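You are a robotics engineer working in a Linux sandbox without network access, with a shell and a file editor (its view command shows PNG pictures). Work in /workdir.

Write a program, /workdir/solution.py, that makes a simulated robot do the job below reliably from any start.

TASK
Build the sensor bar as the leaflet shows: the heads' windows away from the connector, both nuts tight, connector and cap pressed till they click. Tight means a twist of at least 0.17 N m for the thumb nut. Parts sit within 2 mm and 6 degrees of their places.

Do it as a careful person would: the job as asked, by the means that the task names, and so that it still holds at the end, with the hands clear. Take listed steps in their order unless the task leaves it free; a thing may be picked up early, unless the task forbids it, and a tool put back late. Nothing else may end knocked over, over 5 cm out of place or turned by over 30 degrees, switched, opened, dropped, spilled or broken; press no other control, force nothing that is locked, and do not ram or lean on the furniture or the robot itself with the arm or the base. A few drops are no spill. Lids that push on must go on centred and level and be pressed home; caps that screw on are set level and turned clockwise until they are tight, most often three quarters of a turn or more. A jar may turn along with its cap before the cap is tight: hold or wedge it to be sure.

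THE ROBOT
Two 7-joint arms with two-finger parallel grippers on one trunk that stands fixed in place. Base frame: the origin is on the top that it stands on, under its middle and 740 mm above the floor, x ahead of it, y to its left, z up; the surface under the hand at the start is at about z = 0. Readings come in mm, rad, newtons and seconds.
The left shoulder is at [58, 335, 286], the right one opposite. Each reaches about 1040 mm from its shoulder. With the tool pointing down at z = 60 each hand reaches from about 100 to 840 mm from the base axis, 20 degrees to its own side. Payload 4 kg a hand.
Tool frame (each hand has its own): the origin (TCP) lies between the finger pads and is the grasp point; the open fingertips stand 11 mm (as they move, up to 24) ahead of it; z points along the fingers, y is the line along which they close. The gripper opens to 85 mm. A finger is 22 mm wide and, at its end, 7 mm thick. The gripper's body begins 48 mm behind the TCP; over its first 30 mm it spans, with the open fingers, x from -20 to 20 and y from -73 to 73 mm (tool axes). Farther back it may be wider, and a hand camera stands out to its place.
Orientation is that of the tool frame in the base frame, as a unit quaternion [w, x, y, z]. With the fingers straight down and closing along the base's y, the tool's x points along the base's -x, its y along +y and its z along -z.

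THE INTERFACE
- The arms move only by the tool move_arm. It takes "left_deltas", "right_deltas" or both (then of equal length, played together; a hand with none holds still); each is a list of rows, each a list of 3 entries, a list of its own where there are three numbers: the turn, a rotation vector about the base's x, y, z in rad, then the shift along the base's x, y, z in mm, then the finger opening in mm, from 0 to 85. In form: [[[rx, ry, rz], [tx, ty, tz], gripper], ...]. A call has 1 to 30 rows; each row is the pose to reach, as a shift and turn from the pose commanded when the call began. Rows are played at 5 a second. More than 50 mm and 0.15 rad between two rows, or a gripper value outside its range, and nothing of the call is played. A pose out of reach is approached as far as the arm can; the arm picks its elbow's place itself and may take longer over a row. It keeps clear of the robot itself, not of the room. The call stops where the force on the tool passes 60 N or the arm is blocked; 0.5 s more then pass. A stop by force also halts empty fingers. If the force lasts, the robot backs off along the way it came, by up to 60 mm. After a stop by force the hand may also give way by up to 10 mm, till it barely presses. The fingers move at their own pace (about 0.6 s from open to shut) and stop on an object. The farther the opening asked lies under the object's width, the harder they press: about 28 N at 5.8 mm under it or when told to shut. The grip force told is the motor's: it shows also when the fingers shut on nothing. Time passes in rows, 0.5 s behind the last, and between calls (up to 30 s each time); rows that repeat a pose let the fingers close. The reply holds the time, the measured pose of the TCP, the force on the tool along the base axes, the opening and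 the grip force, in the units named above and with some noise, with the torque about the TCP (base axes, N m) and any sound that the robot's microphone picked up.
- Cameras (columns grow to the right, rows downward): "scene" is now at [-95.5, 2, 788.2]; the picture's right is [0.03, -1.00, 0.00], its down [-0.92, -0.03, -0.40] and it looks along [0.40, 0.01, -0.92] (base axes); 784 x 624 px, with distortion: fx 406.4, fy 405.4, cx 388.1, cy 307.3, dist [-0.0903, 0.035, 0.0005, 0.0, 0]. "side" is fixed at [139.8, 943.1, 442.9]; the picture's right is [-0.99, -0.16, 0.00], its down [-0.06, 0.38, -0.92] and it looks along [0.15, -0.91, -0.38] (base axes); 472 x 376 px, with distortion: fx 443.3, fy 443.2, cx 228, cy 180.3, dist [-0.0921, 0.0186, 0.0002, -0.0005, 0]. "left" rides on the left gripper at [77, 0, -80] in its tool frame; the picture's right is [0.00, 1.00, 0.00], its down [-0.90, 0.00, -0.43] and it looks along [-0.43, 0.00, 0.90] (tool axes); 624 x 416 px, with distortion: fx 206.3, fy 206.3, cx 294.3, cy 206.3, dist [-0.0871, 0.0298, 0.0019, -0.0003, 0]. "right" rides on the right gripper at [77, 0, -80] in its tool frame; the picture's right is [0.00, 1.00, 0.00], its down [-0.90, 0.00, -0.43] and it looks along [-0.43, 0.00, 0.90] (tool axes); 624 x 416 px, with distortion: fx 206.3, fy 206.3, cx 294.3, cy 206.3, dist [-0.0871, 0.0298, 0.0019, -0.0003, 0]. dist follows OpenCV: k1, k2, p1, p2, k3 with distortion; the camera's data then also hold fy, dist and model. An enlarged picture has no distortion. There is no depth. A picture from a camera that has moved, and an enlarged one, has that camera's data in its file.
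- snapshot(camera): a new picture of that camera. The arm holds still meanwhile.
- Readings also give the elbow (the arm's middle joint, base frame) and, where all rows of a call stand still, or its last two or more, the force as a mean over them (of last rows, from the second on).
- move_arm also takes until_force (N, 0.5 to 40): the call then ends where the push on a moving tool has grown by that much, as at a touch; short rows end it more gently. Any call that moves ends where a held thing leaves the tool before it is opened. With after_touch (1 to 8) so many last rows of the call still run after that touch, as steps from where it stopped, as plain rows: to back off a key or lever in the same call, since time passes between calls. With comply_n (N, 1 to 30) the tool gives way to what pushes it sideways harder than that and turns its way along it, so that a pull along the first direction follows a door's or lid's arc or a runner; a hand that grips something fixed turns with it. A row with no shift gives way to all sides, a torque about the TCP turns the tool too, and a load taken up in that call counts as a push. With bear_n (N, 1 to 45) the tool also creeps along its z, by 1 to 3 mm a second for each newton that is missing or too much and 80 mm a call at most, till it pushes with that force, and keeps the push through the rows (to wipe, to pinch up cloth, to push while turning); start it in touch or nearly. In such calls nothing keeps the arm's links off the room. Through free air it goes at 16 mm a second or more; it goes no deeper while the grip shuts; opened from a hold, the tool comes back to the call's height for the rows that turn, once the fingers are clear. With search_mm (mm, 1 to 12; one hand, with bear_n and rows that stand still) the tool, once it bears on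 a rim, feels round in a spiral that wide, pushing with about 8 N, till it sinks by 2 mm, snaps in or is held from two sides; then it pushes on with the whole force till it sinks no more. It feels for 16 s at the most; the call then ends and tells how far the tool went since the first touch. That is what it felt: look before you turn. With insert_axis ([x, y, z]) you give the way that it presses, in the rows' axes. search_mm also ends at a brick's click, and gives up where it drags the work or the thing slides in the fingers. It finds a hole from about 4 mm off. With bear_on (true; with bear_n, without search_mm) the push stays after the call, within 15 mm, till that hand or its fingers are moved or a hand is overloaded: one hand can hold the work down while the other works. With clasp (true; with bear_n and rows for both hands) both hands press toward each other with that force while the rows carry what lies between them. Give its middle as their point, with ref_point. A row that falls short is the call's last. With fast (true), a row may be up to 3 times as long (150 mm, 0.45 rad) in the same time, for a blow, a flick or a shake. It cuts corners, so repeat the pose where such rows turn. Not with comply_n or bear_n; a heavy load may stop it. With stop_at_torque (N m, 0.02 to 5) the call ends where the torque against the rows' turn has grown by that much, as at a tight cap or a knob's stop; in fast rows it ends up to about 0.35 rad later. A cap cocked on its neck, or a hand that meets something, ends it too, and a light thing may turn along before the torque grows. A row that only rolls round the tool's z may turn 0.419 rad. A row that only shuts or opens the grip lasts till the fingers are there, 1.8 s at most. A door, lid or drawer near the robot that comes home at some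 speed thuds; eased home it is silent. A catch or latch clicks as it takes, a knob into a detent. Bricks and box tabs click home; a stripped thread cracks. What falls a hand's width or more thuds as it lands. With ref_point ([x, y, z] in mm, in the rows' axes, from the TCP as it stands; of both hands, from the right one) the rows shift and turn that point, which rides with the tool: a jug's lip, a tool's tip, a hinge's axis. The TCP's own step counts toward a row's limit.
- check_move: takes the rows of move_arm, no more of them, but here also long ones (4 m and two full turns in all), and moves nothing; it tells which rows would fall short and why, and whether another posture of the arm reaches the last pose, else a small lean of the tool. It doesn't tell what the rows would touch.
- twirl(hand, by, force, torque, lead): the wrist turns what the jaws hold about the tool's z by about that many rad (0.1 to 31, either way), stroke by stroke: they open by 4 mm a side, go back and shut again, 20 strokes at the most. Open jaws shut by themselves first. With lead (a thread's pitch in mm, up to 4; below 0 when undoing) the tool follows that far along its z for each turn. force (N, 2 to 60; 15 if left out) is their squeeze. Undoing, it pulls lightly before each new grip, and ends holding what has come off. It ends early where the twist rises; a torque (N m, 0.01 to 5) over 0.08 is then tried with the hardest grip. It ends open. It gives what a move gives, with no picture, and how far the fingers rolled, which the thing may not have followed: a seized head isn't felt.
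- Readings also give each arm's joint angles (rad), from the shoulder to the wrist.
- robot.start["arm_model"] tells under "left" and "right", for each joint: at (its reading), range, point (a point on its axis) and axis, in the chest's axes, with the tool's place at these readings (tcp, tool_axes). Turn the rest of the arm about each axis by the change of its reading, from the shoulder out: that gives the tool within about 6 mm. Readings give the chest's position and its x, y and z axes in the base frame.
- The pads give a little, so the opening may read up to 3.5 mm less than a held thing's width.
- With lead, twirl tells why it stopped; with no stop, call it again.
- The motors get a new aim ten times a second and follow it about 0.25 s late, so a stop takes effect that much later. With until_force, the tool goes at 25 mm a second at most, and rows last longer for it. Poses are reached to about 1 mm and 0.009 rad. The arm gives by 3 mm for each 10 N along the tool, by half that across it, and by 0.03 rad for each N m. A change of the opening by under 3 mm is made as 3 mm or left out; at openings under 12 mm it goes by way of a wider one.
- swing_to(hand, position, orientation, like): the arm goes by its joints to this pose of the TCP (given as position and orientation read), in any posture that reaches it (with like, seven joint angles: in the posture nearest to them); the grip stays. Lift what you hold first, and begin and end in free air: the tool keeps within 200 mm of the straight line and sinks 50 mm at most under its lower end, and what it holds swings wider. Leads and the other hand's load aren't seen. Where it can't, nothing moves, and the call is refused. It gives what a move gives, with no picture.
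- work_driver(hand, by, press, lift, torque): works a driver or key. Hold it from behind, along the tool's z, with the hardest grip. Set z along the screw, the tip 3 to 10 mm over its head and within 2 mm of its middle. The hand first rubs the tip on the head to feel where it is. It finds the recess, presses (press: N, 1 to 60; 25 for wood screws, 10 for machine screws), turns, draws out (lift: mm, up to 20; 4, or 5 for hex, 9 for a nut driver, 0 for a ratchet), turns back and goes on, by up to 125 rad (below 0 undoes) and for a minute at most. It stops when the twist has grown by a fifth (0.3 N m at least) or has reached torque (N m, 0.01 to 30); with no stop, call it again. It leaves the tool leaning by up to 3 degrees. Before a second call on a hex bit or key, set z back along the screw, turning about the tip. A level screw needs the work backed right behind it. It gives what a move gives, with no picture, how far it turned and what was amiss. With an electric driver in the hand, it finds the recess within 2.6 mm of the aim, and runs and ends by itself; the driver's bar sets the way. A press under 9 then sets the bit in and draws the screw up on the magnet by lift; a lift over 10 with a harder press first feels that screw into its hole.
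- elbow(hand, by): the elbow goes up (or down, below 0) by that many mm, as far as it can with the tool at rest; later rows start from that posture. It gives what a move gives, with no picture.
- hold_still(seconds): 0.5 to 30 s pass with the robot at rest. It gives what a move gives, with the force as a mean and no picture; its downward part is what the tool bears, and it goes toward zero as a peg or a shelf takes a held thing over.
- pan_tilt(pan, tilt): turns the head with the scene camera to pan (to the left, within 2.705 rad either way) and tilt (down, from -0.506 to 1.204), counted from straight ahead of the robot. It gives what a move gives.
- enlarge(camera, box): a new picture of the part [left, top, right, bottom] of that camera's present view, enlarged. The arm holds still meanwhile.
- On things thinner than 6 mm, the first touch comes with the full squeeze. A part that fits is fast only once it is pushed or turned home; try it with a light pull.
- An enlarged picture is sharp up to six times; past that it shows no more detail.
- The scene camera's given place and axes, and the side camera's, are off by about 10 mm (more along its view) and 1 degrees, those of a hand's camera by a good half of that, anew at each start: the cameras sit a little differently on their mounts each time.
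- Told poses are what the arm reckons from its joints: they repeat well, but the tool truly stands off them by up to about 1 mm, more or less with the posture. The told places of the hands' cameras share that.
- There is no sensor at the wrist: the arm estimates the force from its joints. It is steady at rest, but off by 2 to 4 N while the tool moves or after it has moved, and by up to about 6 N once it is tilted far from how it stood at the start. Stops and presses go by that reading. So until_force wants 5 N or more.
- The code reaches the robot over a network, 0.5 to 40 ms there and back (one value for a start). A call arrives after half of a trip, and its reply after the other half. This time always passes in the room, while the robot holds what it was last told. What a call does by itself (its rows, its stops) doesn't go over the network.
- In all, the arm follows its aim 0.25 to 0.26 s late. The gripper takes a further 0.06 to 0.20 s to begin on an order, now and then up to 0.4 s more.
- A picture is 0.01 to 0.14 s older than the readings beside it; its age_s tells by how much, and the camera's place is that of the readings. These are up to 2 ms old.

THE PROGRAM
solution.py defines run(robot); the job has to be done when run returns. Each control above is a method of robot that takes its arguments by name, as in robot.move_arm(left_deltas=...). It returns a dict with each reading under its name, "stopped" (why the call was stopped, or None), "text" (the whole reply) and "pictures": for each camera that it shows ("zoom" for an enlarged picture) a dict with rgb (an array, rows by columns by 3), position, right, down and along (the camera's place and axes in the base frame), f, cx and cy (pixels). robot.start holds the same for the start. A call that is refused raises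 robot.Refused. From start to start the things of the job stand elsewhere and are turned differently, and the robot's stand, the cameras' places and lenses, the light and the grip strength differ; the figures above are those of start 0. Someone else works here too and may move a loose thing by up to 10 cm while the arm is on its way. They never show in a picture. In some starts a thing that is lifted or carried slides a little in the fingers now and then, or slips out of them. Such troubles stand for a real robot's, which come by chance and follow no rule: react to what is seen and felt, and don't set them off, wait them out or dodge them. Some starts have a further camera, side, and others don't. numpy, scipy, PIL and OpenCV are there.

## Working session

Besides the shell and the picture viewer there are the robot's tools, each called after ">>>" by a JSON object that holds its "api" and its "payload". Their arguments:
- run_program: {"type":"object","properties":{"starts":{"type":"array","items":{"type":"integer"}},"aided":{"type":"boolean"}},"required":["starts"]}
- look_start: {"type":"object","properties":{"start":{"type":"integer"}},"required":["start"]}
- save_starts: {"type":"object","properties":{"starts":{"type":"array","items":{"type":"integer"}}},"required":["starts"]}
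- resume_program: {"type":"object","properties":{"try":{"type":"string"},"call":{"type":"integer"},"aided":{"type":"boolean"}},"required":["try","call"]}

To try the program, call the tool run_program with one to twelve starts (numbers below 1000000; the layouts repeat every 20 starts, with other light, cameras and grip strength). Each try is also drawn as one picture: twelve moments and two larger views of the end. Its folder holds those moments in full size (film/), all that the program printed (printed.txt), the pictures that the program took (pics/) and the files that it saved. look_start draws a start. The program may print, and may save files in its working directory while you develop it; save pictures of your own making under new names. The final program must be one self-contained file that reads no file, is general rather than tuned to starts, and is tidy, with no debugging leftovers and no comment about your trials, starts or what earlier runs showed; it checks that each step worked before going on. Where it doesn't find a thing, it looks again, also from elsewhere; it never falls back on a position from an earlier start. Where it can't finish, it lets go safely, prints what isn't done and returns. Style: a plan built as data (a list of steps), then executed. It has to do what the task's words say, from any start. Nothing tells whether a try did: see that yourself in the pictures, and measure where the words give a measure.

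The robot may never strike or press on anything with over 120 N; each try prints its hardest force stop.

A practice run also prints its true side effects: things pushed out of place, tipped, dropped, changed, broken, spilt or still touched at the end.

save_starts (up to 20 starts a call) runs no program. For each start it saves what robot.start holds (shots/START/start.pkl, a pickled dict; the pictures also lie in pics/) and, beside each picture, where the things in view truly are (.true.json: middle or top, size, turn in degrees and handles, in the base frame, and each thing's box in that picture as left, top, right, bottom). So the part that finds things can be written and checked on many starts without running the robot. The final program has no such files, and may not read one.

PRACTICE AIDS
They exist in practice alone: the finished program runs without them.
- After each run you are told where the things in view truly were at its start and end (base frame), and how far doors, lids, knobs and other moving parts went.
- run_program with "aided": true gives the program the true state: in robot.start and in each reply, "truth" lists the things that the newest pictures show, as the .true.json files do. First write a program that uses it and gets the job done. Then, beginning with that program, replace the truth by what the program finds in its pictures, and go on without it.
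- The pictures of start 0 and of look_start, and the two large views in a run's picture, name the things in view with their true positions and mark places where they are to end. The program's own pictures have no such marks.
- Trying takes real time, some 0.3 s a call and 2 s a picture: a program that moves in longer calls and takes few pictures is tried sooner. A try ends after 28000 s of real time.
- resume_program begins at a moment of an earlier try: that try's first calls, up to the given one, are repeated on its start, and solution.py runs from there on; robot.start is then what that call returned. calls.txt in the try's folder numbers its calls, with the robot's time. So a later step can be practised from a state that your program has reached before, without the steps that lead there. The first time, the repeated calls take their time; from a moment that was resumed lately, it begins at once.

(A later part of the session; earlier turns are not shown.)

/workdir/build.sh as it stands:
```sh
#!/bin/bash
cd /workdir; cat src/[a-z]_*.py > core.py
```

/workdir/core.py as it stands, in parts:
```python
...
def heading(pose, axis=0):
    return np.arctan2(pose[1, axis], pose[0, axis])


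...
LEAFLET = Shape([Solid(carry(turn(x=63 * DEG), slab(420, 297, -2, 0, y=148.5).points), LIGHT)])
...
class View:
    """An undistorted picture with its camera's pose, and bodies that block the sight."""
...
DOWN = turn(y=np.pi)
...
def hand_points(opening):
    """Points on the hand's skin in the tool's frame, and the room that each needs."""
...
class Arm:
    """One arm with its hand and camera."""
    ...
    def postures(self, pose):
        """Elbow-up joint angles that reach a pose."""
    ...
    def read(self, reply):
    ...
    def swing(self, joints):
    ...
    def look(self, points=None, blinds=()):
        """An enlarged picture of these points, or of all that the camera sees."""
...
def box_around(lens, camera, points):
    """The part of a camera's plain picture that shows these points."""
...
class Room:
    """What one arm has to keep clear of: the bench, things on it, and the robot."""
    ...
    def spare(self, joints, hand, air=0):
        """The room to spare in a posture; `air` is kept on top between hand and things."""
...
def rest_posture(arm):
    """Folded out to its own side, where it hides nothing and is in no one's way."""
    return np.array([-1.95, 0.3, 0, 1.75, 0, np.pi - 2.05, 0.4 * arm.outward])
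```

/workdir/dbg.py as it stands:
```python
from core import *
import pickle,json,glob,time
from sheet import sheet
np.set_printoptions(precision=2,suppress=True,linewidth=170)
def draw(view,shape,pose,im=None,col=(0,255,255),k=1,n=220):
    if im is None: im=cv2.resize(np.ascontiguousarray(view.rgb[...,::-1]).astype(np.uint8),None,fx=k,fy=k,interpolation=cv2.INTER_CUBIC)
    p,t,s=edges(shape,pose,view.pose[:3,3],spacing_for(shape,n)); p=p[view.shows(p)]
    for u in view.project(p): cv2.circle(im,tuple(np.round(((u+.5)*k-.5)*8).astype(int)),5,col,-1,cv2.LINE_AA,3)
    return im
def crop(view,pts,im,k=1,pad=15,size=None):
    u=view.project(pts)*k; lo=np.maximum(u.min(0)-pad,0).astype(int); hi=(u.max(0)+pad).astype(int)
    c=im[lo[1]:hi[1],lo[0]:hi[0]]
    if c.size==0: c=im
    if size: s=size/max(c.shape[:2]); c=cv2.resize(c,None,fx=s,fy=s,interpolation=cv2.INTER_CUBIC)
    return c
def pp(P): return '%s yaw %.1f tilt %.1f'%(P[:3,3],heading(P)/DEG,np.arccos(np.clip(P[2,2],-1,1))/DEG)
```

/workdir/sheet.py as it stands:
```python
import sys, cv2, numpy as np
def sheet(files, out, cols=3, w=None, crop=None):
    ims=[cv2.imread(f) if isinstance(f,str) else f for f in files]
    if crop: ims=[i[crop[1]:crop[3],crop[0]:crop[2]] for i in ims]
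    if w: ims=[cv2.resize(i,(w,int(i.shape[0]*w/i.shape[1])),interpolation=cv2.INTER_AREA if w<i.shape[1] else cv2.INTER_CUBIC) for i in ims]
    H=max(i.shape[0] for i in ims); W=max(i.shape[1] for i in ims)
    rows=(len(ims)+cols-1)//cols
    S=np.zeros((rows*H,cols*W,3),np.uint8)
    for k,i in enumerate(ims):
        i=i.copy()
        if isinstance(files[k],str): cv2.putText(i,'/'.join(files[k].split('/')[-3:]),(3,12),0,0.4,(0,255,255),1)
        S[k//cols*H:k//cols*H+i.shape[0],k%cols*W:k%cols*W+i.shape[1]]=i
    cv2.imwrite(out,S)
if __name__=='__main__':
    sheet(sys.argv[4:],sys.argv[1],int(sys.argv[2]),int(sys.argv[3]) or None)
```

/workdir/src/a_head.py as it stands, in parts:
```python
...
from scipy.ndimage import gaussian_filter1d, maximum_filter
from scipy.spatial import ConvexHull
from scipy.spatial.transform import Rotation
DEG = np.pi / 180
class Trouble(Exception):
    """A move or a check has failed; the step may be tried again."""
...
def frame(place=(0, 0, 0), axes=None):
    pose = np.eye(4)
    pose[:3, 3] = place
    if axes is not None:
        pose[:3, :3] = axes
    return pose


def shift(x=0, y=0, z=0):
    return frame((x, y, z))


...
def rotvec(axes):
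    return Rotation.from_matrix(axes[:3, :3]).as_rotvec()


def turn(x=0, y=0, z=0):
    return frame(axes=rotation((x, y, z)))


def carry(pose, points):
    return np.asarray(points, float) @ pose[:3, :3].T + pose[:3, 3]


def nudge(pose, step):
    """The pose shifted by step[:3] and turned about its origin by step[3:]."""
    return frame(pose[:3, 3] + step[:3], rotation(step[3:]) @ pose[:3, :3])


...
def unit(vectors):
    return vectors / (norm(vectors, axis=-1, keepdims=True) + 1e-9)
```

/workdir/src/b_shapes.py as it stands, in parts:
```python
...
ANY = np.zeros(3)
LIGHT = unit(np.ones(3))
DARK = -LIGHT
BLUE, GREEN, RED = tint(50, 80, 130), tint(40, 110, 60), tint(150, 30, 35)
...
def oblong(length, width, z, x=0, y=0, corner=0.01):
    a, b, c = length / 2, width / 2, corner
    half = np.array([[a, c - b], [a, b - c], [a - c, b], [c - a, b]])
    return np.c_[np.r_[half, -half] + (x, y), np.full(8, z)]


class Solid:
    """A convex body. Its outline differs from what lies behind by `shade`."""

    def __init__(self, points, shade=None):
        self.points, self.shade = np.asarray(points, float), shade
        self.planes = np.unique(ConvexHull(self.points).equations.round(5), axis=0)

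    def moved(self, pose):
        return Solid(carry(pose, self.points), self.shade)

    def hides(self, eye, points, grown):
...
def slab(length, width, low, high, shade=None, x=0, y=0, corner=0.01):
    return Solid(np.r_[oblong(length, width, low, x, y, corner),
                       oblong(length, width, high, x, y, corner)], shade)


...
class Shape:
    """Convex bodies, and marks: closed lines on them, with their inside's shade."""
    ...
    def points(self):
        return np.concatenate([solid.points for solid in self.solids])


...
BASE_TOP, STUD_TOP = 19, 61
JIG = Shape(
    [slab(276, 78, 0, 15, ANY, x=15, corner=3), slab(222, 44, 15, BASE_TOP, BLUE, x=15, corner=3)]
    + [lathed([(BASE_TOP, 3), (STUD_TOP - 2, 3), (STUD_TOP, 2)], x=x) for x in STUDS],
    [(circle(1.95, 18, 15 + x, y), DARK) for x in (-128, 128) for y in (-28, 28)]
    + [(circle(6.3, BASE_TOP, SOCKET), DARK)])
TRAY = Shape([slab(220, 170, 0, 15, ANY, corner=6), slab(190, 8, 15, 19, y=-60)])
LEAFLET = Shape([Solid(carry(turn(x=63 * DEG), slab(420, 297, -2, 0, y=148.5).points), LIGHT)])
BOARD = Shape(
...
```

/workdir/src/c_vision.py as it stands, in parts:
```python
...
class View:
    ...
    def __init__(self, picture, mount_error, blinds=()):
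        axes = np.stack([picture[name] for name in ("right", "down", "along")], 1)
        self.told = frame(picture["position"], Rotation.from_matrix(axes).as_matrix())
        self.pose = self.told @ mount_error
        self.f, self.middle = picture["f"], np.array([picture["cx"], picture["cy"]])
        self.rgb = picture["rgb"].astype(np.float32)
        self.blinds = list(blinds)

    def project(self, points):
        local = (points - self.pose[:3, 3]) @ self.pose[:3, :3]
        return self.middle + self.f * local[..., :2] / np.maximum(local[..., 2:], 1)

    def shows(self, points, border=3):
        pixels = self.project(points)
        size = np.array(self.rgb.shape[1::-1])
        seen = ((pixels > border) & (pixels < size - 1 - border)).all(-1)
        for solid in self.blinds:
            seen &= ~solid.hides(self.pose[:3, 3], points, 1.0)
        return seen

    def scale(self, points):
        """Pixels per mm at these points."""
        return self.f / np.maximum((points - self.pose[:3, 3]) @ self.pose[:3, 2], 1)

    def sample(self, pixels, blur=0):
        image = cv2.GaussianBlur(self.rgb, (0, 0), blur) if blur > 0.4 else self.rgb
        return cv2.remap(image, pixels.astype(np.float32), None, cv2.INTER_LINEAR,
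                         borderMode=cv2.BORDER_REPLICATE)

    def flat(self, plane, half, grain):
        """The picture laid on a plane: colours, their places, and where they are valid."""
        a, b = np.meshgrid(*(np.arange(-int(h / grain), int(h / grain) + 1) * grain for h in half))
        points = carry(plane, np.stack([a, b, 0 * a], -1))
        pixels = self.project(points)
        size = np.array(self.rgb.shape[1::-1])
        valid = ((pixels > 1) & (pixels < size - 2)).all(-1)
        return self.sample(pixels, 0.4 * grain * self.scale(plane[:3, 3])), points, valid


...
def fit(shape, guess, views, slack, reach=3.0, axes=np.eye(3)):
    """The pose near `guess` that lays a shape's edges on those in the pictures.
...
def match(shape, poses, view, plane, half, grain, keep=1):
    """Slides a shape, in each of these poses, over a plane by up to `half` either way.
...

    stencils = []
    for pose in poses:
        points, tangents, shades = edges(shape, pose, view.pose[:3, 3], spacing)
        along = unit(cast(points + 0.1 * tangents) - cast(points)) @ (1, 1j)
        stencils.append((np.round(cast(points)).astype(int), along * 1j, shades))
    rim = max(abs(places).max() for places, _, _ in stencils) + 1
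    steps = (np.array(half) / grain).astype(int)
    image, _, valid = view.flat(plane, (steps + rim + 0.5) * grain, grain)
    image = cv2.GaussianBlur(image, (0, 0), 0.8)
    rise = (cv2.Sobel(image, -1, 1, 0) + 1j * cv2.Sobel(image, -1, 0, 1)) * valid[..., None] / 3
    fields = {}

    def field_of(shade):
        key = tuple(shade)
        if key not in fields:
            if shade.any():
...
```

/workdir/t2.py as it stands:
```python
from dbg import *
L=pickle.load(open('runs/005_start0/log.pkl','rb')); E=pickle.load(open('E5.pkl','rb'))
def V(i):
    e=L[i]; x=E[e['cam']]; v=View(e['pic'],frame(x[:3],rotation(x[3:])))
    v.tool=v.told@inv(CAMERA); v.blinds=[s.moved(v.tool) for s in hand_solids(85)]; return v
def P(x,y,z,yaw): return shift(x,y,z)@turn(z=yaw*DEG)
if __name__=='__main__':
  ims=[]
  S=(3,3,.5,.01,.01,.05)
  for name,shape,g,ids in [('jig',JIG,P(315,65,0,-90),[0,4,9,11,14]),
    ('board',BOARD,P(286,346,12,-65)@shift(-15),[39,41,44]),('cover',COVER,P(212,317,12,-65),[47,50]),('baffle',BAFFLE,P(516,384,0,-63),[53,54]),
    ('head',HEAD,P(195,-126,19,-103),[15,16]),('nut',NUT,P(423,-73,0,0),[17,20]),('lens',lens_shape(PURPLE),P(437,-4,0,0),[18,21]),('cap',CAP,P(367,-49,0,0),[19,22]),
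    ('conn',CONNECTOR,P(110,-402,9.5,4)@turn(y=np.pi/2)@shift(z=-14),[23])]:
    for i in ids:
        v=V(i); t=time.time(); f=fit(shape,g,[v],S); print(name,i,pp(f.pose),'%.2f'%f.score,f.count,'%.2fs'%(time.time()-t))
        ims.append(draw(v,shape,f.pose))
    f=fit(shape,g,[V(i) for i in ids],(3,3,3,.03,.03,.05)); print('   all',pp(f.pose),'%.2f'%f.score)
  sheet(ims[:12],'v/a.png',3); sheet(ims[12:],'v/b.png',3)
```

View /workdir/v/a.png

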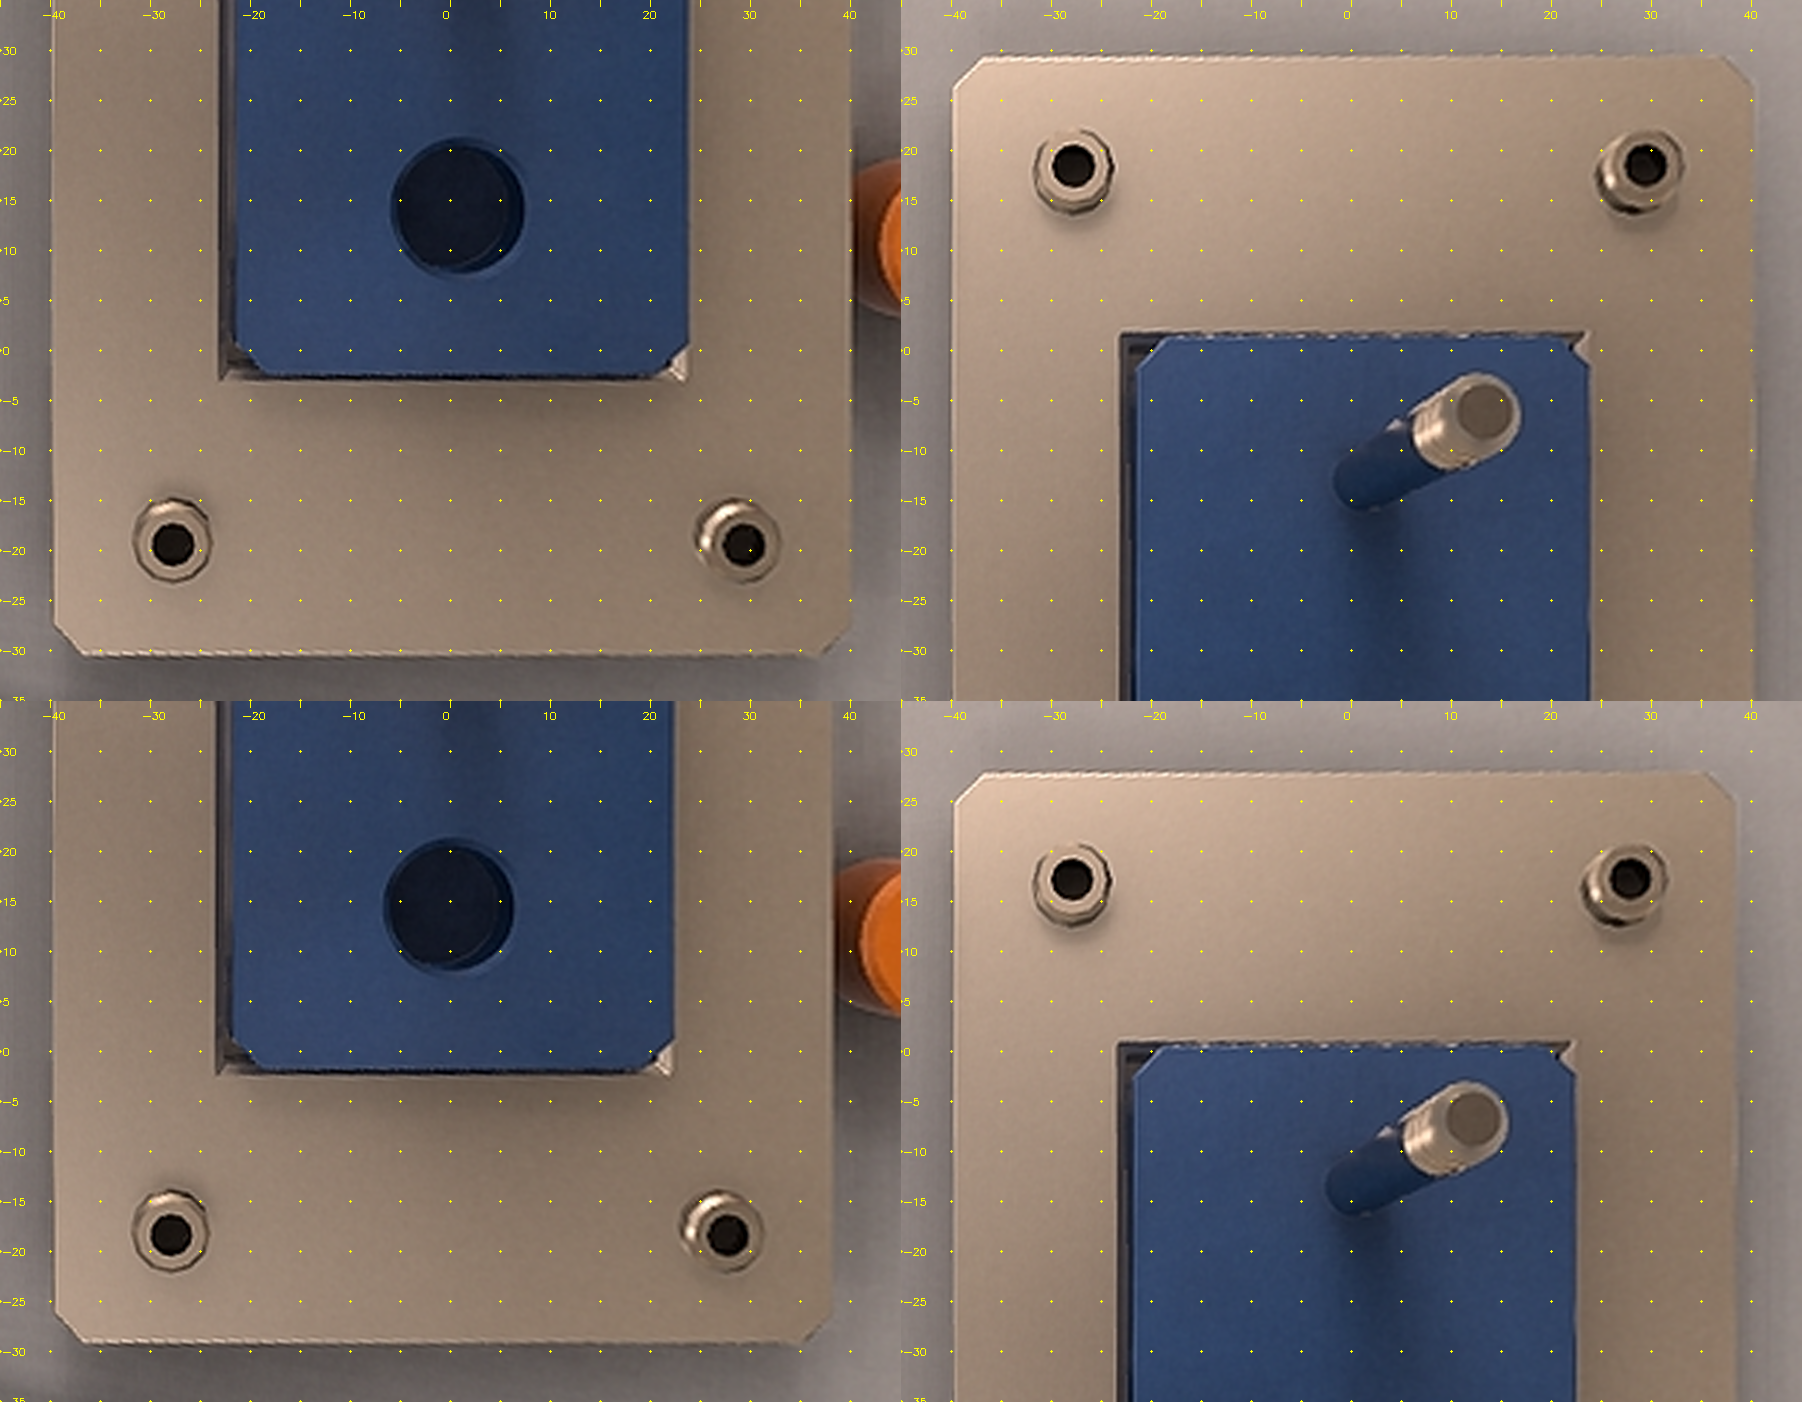

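```bash
cd /workdir && python3 - <<'EOF'
import re
p='src/b_shapes.py'; s=open(p).read()
s=s.replace('''    def __init__(self, points, shade=None):
        self.points, self.shade = np.asarray(points, float), shade
        self.planes = np.unique(ConvexHull(self.points).equations.round(5), axis=0)

    def moved(self, pose):
        return Solid(carry(pose, self.points), self.shade)
''','''    def __init__(self, points, shade=None, planes=None):
        self.points, self.shade, self.planes = np.asarray(points, float), shade, planes
        if planes is None:
            self.planes = np.unique(ConvexHull(self.points).equations.round(5), axis=0)

    def moved(self, pose):
        return Solid(carry(pose, self.points), self.shade, self.planes @ inv(pose))
''')
s=s.replace('''    [slab(276, 78, 0, 15, ANY, x=15, corner=3), slab(222, 44, 15, BASE_TOP, BLUE, x=15, corner=3)]
''','''    [slab(280, 80, 0, 15, ANY, x=15, corner=3),
     Solid(np.r_[oblong(224.6, 46.4, 15, 15), oblong(222, 44, BASE_TOP, 15, corner=3)], unit(BLUE + DARK))]
''')
s=s.replace('''LEAFLET = Shape([Solid(carry(turn(x=63 * DEG), slab(420, 297, -2, 0, y=148.5).points), LIGHT)])''',
'''LEAFLET = Shape([slab(420, 297, -2, 0, LIGHT, y=148.5).moved(turn(x=63 * DEG))])''')
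open(p,'w').write(s)
p='src/c_vision.py'; s=open(p).read()
s=s.replace('''        self.told = frame(picture["position"], Rotation.from_matrix(axes).as_matrix())
        self.pose = self.told @ mount_error
''','''        self.told = frame(picture["position"], Rotation.from_matrix(axes).as_matrix())
        self.pose = self.told @ mount_error
''')
s=s.replace('''        pixels = self.project(points)
        size = np.array(self.rgb.shape[1::-1])
        valid = ((pixels > 1) & (pixels < size - 2)).all(-1)
        return self.sample(pixels, 0.4 * grain * self.scale(plane[:3, 3])), points, valid
''','''        valid = self.shows(points.reshape(-1, 3)).reshape(a.shape)
        return self.sample(self.project(points), 0.4 * grain * self.scale(plane[:3, 3])), valid
''').replace('image, _, valid = view.flat','image, valid = view.flat').replace("colours, their places, and where they are valid","its colours, and where they are valid")
open(p,'w').write(s)
EOF
cat > src/f_bench.py <<'EOF'

# ---------------------------------------------------------------- the bench

class Bench:
    """The robot at its bench, with what it knows of the things there."""

    def __init__(self, robot):
        self.robot = robot
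        self.arms = [Arm(robot, "left"), Arm(robot, "right")]
        self.walls = [slab(300, 2000, 0, 270, x=720)]
        self.parked = set()

    def other(self, arm):
        return self.arms[1 - self.arms.index(arm)]

    def solids(self):
        return self.walls

    def room(self, arm):
        return Room(arm, self.other(arm), self.solids())

    def follow(self, arm, goals):
        """Takes the arm to the first of these postures that it has a free way to."""
        room, hand = self.room(arm), hand_points(arm.opening)
        for goal in goals:
            route = room.spare(goal, hand) > 0 and room.route(arm.joints, goal, hand)
            if route:
                for joints in route:
                    arm.swing(joints)
                return
        raise Trouble(f"the {arm.side} arm finds no free way")

    def park(self, arm):
        if arm not in self.parked:
            self.follow(arm, [rest_posture(arm)])
            self.parked.add(arm)

    def travel(self, arm, poses):
        """Takes the tool to whichever of these poses is the easiest to reach."""
        self.park(self.other(arm))
        goals = [joints for pose in poses for joints in arm.postures(pose)]
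        goals.sort(key=lambda joints: norm((joints - arm.joints) * (1, 1, 1, 1, 1, 1, 0.3)) + abs(joints[2]))
        self.parked.discard(arm)
        self.follow(arm, goals)


def above(point, yaw, lean=0):
    """The tool over a point, its camera toward yaw + 180 degrees and tipped down by lean."""
    return frame(point) @ turn(z=yaw) @ DOWN @ turn(y=lean)


def hand_eye(views, sightings, marks, guess):
    """A camera's mount error, and the pose of the level thing that it saw.

    sightings: for each view, the thing's pose as seen by the camera at its told place.
    """
    def unpack(state):
        return nudge(np.eye(4), state[:6]), nudge(guess, np.r_[state[6:8], 0, 0, 0, state[8]])

    def misses(state):
        mount, pose = unpack(state)
        found = []
        for view, seen in zip(views, sightings):
            a, b = (carry(inv(camera) @ thing, marks) for camera, thing in
                    ((view.told @ mount, pose), (view.pose, seen)))
            found.append(a[:, :2] - b[:, :2] * a[:, 2:] / b[:, 2:])
        return np.r_[np.ravel(found), state[:6] * (0.02, 0.02, 0.02, 10, 10, 10)]

    best = least_squares(misses, np.zeros(9), loss="soft_l1", f_scale=0.4)
    return *unpack(best.x), np.sqrt(np.mean(best.fun[:-6] ** 2))
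EOF
sed -i 's/^from scipy.spatial import ConvexHull/from scipy.optimize import least_squares\nfrom scipy.spatial import ConvexHull/' src/a_head.py
./build.sh; cat > t4.py <<'EOF'
from t2 import *
for ids,side in ((range(9),'right'),(range(24,33),'left')):
    vs=[];ss=[]
    for i in ids:
        v=V(i); v.pose=v.told; t=time.time()
        g=P(325,55,0,-90)
        (sc,p),=match(JIG,[g@turn(z=a*DEG) for a in(-3,-1.5,0,1.5,3)],v,g@shift(z=15),(40,40),2)
        f=fit(JIG,p,[v],(5,5,5,.03,.03,.03),reach=6)
        print(i,'%.2f'%sc,pp(p),pp(f.pose),'%.2f'%f.score,'%.2f'%(time.time()-t)); vs.append(v); ss.append(f.pose)
    marks=np.array([(15+x,y,17) for x in(-128,128) for y in(-28,28)])
    for sub in (range(9),(0,2,6,8),(2,6,8),(2,4,6)):
        m,pose,rms=hand_eye([vs[k] for k in sub],[ss[k] for k in sub],marks,g); print(m[:3,3],rotvec(m)/DEG,pp(pose),rms)
    print(E[side][:3],E[side][3:]/DEG)
for s in (0,7):
    lg=pickle.load(open(f'runs/008_start{s}/log.pkl','rb'))
    print(lg[0]['taken'])
EOF
python3 t4.py
```

```text
0 0.81 [319.  73.   0.] yaw -90.0 tilt 0.0 [318.6   71.65  -2.  ] yaw -89.8 tilt 0.3 0.81 0.45
1 0.74 [313.  73.   0.] yaw -90.0 tilt 0.0 [313.63  71.76  -2.44] yaw -89.9 tilt 0.6 0.94 0.28
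2 0.87 [309.  69.   0.] yaw -90.0 tilt 0.0 [309.37  68.57  -1.91] yaw -89.8 tilt 0.2 0.98 0.25
3 0.88 [309.  69.   0.] yaw -90.0 tilt 0.0 [309.51  68.55  -1.87] yaw -89.8 tilt 0.2 0.98 0.21
4 0.82 [319.  71.   0.] yaw -90.0 tilt 0.0 [318.57  71.63  -2.2 ] yaw -89.8 tilt 0.2 0.91 0.23
5 0.85 [321.  63.   0.] yaw -90.0 tilt 0.0 [321.28  62.81  -1.79] yaw -89.8 tilt 0.3 0.97 0.21
6 0.84 [321.  63.   0.] yaw -90.0 tilt 0.0 [321.43  62.88  -2.02] yaw -89.8 tilt 0.1 0.95 0.22
7 0.68 [323.  69.   0.] yaw -90.0 tilt 0.0 [321.94  67.91  -1.6 ] yaw -89.9 tilt 0.4 0.75 0.16
8 0.64 [317.  71.   0.] yaw -90.0 tilt 0.0 [317.3   71.98  -2.85] yaw -89.8 tilt 0.2 0.94 0.14
[-6.19 -1.81 -2.94] [0.03 0.02 0.32] [315.53  65.72   0.  ] yaw -90.1 tilt 0.0 0.18334088614966929
[-6.1  -1.66 -2.96] [0.07 0.01 0.31] [315.51  65.78   0.  ] yaw -90.1 tilt 0.0 0.09792027678655839
[-6.08 -1.45 -2.92] [0.11 0.01 0.27] [315.47  65.78   0.  ] yaw -90.1 tilt 0.0 0.06231738874335799
[-6.33 -0.86 -3.03] [0.22 0.08 0.02] [315.42  65.78   0.  ] yaw -89.8 tilt 0.0 0.07465622941765435
[-6.33 -1.86 -3.06] [0.01 0.06 0.23]
24 0.87 [323.  71.   0.] yaw -90.0 tilt 0.0 [322.34  71.37  -0.12] yaw -89.9 tilt 0.6 0.77 0.15
25 0.72 [325.  65.   0.] yaw -90.0 tilt 0.0 [323.94  64.43   0.44] yaw -89.9 tilt 0.1 0.74 0.14
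26 0.88 [321.  59.   0.] yaw -90.0 tilt 0.0 [320.37  58.67   0.12] yaw -89.9 tilt 0.4 0.94 0.13
27 0.81 [321.  57.   0.] yaw -90.0 tilt 0.0 [320.45  58.24   0.4 ] yaw -89.9 tilt 0.2 0.95 0.13
28 0.88 [323.  71.   0.] yaw -90.0 tilt 0.0 [323.09  71.84   0.23] yaw -89.8 tilt 0.6 0.86 0.14
29 0.90 [309.  75.   0.] yaw -90.0 tilt 0.0 [308.74  74.67   0.39] yaw -89.9 tilt 0.8 0.97 0.14
30 0.90 [309.  73.   0.] yaw -90.0 tilt 0.0 [309.24  73.88   0.27] yaw -89.9 tilt 0.9 0.98 0.15
31 0.74 [317.  77.   0.] yaw -90.0 tilt 0.0 [316.83  75.35   0.05] yaw -89.8 tilt 0.8 0.80 0.14
32 0.61 [321.  69.   0.] yaw -90.0 tilt 0.0 [322.45  71.53  -2.8 ] yaw -90.1 tilt 0.5 0.94 0.15
[-4.51 -5.6  -3.1 ] [ 0.42 -0.24 -0.07] [314.83  66.36   0.  ] yaw -90.0 tilt 0.0 0.21288432022339157
[-4.63 -5.37 -3.11] [ 0.44 -0.22 -0.05] [314.89  66.3    0.  ] yaw -90.0 tilt 0.0 0.20526528699104052
[-4.37 -6.32 -2.99] [ 0.24 -0.32 -0.53] [314.78  66.37   0.  ] yaw -89.5 tilt 0.0 0.13025444387876495
[-4.92 -5.36 -3.11] [ 0.45 -0.15 -0.23] [314.85  66.35   0.  ] yaw -89.7 tilt 0.0 0.12363937707428585
[-4.1  -5.88 -2.45] [ 0.37 -0.35 -0.04]
```

```bash
cd /workdir && cat >> src/f_bench.py <<'EOF'


def scene_view(robot, pan):
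    robot.pan_tilt(pan=pan, tilt=1.16)
    lens = robot.snapshot(camera="scene")["pictures"]["scene"]
    box = box_around(lens, View(lens, np.eye(4)).told, slab(550, 1100, 0, 270, x=425).points)
    return View(robot.enlarge(camera="scene", box=box)["pictures"]["zoom"], np.eye(4))


def spot_jig(view):
    middle = shift(330, 0, 15)
    poses = [shift(330) @ turn(z=yaw * DEG) @ shift(-15) for yaw in range(-180, 180, 5)]
    fits = [fit(JIG, pose, [view], (9, 9, 9, 0.02, 0.02, 0.05), reach=8)
            for _, pose in match(JIG, poses, view, middle, (200, 550), 4, keep=3)]
    return max(fits, key=lambda found: found.score)


def spot_leaflet(view, jig):
    fits = [fit(LEAFLET, shift(x, jig[1, 3] + y) @ turn(z=-90 * DEG), [view],
                (60, 60, 5, 0.01, 0.01, 0.2), reach=60)
            for x in (470, 540) for y in range(-300, 301, 50)]
    return max(fits, key=lambda found: found.score)


CALIBRATION = [(15, 170, 0, 0), (-45, 150, 90, 0), (95, 130, 0, 0), (15, 120, 0, 25),
               (-65, 130, 0, 0), (75, 150, -90, 0)]


def calibrate(bench, arm, jig):
    views, sightings = [], []
    for along, height, yaw, lean in CALIBRATION:
        try:
            bench.travel(arm, [above(carry(jig, (along, 0, height)), heading(jig) + (yaw + 90) * DEG, lean * DEG)])
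        except Trouble as e:
            print(e)
            continue
        view = arm.look(carry(jig, slab(330, 130, 0, 20, x=15).points))
        poses = [jig @ shift(15) @ turn(z=a * DEG) @ shift(-15) for a in (-4, -2, 0, 2, 4)]
        (_, rough), = match(JIG, poses, view, jig @ shift(15, 0, 15), (44, 44), 2)
        found = fit(JIG, rough, [view], (5, 5, 5, 0.03, 0.03, 0.03), reach=6)
        print(round(found.score, 2), end=" ")
        if found.score > 0.5:
            views.append(view)
            sightings.append(found.pose)
    marks = oblong(256, 56, 17, 15)[::2]
    arm.mount_error, pose, rms = hand_eye(views, sightings, marks, jig)
    return pose, rms, views
EOF
./build.sh; cat > solution.py <<'EOF'
import sys; sys.path.insert(0,'/workdir')
from dbg import *
def pack(v): v.rgb=v.rgb.astype(np.uint8); return v
def run(robot):
    t=time.time()
    b=Bench(robot); out={}
    for a in b.arms: b.park(a)
    v=scene_view(robot,0); j=spot_jig(v); l=spot_leaflet(v,j.pose); out['scene']=v
    print('jig',pp(j.pose),'%.2f'%j.score,'leaflet',pp(l.pose),'%.2f'%l.score,'%.0fs'%(time.time()-t))
    lens=robot.snapshot(camera='scene')['pictures']['scene']
    out['leaf']=View(robot.enlarge(camera='scene',box=box_around(lens,View(lens,np.eye(4)).told,carry(l.pose,slab(130,60,0,60,x=135,y=15).points)))['pictures']['zoom'],np.eye(4))
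    b.walls=[s.moved(shift(-25)@l.pose) for s in LEAFLET.solids]+[s.moved(j.pose) for s in JIG.solids]
    jig=shift(*j.pose[:2,3])@turn(z=heading(j.pose)); out['sweep']=[]; out['cal']={}
    for a in b.arms:
        jig,rms,vs=calibrate(b,a,jig); out['cal'][a.side]=(a.mount_error,jig,[pack(v) for v in vs])
        print(a.side,a.mount_error[:3,3],rotvec(a.mount_error)/DEG,pp(jig),'%.2f'%rms,'%.0fs'%(time.time()-t))
        c=carry(jig,(15,0,0))[1]
        cells=[(x,c+y) for k,y in enumerate((0,280,560) if a.side=='left' else (-280,-560)) for x in (200,470)[::(1,-1)[k%2]]]
        for x,y in cells:
            try: b.travel(a,[above((x,y,330),yaw*DEG) for yaw in (0,180)])
            except Trouble as e: print(x,y,e); continue
            v=a.look(slab(340,400,0,1,x=x,y=y).points); v.cell=(x,y); v.side=a.side; out['sweep'].append(pack(v))
    out['truth']=robot.start['truth']; out['leaflet']=l.pose; pack(out['scene']); pack(out['leaf'])
    pickle.dump(out,open('data.pkl','wb')); print('%.0fs'%(time.time()-t))
EOF
```

```text
(no output)
```

>>> {"api": "run_program", "payload": {"starts": [20,27], "aided": true}}

```text
start 20: the program ran to its end; ended at 145 s after 60 calls; force stops 0; side effects: none; picture: runs/009_start20/film.png
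truly, at the start (base frame, mm): circuit board middle [286.0, 346.0, 17.0], turned -65.0 degrees; light baffle middle [516.0, 384.0, 12.0], turned -63.0 degrees; cover plate middle [212.0, 317.0, 16.0], turned -65.0 degrees; sensor head middle [195.0, -126.0, 24.0], turned -103.0 degrees; red lens middle [459.0, -377.0, 8.0], turned -130.0 degrees; sensor head middle [184.0, -174.0, 24.0], turned -103.0 degrees; green lens middle [176.0, -27.0, 8.0], turned 98.0 degrees; sensor head middle [172.0, -223.0, 24.0], turned -103.0 degrees; yellow lens middle [466.0, -155.0, 8.0], turned 59.0 degrees; sensor head middle [161.0, -272.0, 24.0], turned -103.0 degrees; purple lens middle [437.0, -4.0, 8.0], turned -10.0 degrees; thumb nut middle [209.0, 19.0, 7.0], turned -9.0 degrees; thumb nut middle [423.0, -73.0, 7.0], turned 135.0 degrees; round connector middle [110.0, -402.0, 10.0], turned 4.0 degrees; connector cap middle [367.0, -49.0, 7.0], turned 179.0 degrees; bar base middle [315.0, 50.0, 34.0], turned -90.0 degrees
truly, at the end (base frame, mm): circuit board middle [286.0, 346.0, 17.0], turned -65.0 degrees; light baffle middle [516.0, 384.0, 12.0], turned -63.0 degrees; cover plate middle [212.0, 317.0, 16.0], turned -65.0 degrees; sensor head middle [195.0, -126.0, 24.0], turned -103.0 degrees; red lens middle [459.0, -377.0, 8.0], turned -130.0 degrees; sensor head middle [184.0, -174.0, 24.0], turned -103.0 degrees; green lens middle [176.0, -27.0, 8.0], turned 98.0 degrees; sensor head middle [172.0, -223.0, 24.0], turned -103.0 degrees; yellow lens middle [466.0, -155.0, 8.0], turned 59.0 degrees; sensor head middle [161.0, -272.0, 24.0], turned -103.0 degrees; purple lens middle [437.0, -4.0, 8.0], turned -10.0 degrees; thumb nut middle [209.0, 19.0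, 7.0], turned -9.0 degrees; thumb nut middle [423.0, -73.0, 7.0], turned 135.0 degrees; round connector middle [110.0, -402.0, 10.0], turned 4.0 degrees; connector cap middle [367.0, -49.0, 7.0], turned 179.0 degrees; small parts rack middle [236.0, -212.0, 10.0], turned -103.0 degrees
jig [313.    70.3   11.71] yaw -89.5 tilt 0.7 0.86 leaflet [510.41 -33.82  25.19] yaw -93.1 tilt 2.8 0.99 9s
0.87 0.98 0.66 0.94 0.86 0.98 left [2.91 3.22 6.83] [-0.36  0.1  -0.2 ] [314.14  65.45   0.  ] yaw -89.9 tilt 0.0 1.03 27s
0.87 0.97 0.81 0.95 0.76 0.96 right [-0.81 -2.4   0.02] [-0.14  0.22 -0.18] [315.88  66.42   0.  ] yaw -89.8 tilt 0.0 0.22 58s
64s

start 27: the program ran to its end; ended at 152 s after 59 calls; force stops 0; side effects: none; picture: runs/009_start27/film.png
truly, at the start (base frame, mm): circuit board middle [241.0, 78.0, 17.0], turned -64.0 degrees; light baffle middle [434.0, 130.0, 12.0], turned -41.0 degrees; cover plate middle [167.0, 48.0, 16.0], turned -64.0 degrees; sensor head middle [247.0, -441.0, 24.0], turned -90.0 degrees; red lens middle [176.0, -424.0, 8.0], turned -127.0 degrees; sensor head middle [247.0, -491.0, 24.0], turned -90.0 degrees; green lens middle [420.0, -203.0, 8.0], turned 100.0 degrees; sensor head middle [247.0, -541.0, 24.0], turned -90.0 degrees; yellow lens middle [438.0, -455.0, 8.0], turned -112.0 degrees; sensor head middle [246.0, -591.0, 24.0], turned -90.0 degrees; purple lens middle [232.0, -726.0, 8.0], turned 21.0 degrees; thumb nut middle [170.0, -477.0, 7.0], turned -135.0 degrees; thumb nut middle [161.0, -309.0, 7.0], turned -115.0 degrees; round connector middle [523.0, -534.0, 10.0], turned -70.0 degrees; connector cap middle [466.0, -573.0, 7.0], turned 90.0 degrees; small parts rack middle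 [307.0, -516.0, 10.0], turned -90.0 degrees
truly, at the end (base frame, mm): circuit board middle [241.0, 78.0, 17.0], turned -64.0 degrees; light baffle middle [434.0, 130.0, 12.0], turned -41.0 degrees; cover plate middle [167.0, 48.0, 16.0], turned -64.0 degrees; sensor head middle [247.0, -441.0, 24.0], turned -90.0 degrees; red lens middle [176.0, -424.0, 8.0], turned -127.0 degrees; sensor head middle [247.0, -491.0, 24.0], turned -90.0 degrees; green lens middle [420.0, -203.0, 8.0], turned 100.0 degrees; sensor head middle [247.0, -541.0, 24.0], turned -90.0 degrees; yellow lens middle [438.0, -455.0, 8.0], turned -112.0 degrees; sensor head middle [246.0, -591.0, 24.0], turned -90.0 degrees; purple lens middle [232.0, -726.0, 8.0], turned 21.0 degrees; thumb nut middle [170.0, -477.0, 7.0], turned -135.0 degrees; thumb nut middle [161.0, -309.0, 7.0], turned -115.0 degrees; round connector middle [523.0, -534.0, 10.0], turned -70.0 degrees; connector cap middle [466.0, -573.0, 7.0], turned 90.0 degrees; small parts rack middle [307.0, -516.0, 10.0], turned -90.0 degrees
jig [ 302.35 -227.86   -3.66] yaw -89.9 tilt 0.6 0.86 leaflet [ 486.68 -218.16    6.05] yaw -95.7 tilt 2.1 0.78 10s
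0.8 0.97 0.81 0.92 0.75 0.96 left [ 2.55 -0.81 -1.43] [-0.07 -0.43  0.02] [ 314.61 -234.32    0.  ] yaw -90.0 tilt 0.0 0.20 30s
470 -249.3191701161541 the left arm finds no free way
0.49 0.95 0.44 0.56 0.74 0.95 right [ -0.06  -6.09 -12.44] [-0.25 -0.5   0.08] [ 315.47 -234.79    0.  ] yaw -89.8 tilt 0.0 3.34 62s
68s
```

```bash
cd /workdir && cat > t5.py <<'EOF'
from dbg import *
import sys
def load(p):
    d=pickle.load(open(p+'/data.pkl','rb'))
    for v in d['sweep']+[d['scene'],d['leaf']]+[v for c in d['cal'].values() for v in c[2]]: v.rgb=v.rgb.astype(np.float32)
    return d
if __name__=='__main__':
  ims=[]
  for p,side in (('runs/009_start20','left'),('runs/009_start27','right')):
    d=load(p); m,jig,vs=d['cal'][side]
    for view in vs:
        poses = [jig @ shift(15) @ turn(z=a * DEG) @ shift(-15) for a in (-4, -2, 0, 2, 4)]
        (sc, rough), = match(JIG, poses, view, jig @ shift(15, 0, 15), (44, 44), 2)
        f = fit(JIG, rough, [view], (5, 5, 5, 0.03, 0.03, 0.03), reach=6)
        print(pp(rough),'%.2f'%sc,pp(f.pose),'%.2f'%f.score); ims.append(draw(view,JIG,f.pose))
  sheet(ims,'v/a.png',3)
EOF
python3 t5.py
```

```text
[308.15  61.44   0.  ] yaw -89.9 tilt 0.0 0.84 [306.91  62.19   4.23] yaw -90.0 tilt 0.1 0.87
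[318.15  59.45   0.  ] yaw -89.9 tilt 0.0 0.64 [317.11  58.15   4.76] yaw -90.1 tilt 0.6 0.98
[308.15  61.44   0.  ] yaw -89.9 tilt 0.0 0.82 [308.73  61.57   1.36] yaw -90.8 tilt 1.2 0.68
[310.16  57.44   0.  ] yaw -89.9 tilt 0.0 0.61 [309.91  61.82   6.94] yaw -90.1 tilt 0.2 0.94
[308.15  59.44   0.  ] yaw -89.9 tilt 0.0 0.80 [306.64  62.3    4.1 ] yaw -90.1 tilt 0.1 0.86
[310.14  69.44   0.  ] yaw -89.9 tilt 0.0 0.71 [310.94  72.49   4.97] yaw -90.1 tilt 0.5 0.98
[ 313.46 -232.8     0.  ] yaw -89.8 tilt 0.0 0.60 [ 313.25 -225.1    -9.11] yaw -89.5 tilt 0.6 0.95
[ 319.5  -240.77    0.  ] yaw -89.8 tilt 0.0 0.57 [ 319.84 -235.88   -2.49] yaw -89.9 tilt 2.4 0.56
[ 319.47 -234.77    0.  ] yaw -89.8 tilt 0.0 0.69 [ 322.03 -234.11   -2.71] yaw -89.8 tilt 4.4 0.56
[ 319.48 -236.77    0.  ] yaw -89.8 tilt 0.0 0.67 [ 317.15 -244.57   -8.91] yaw -89.5 tilt 0.4 0.95
```

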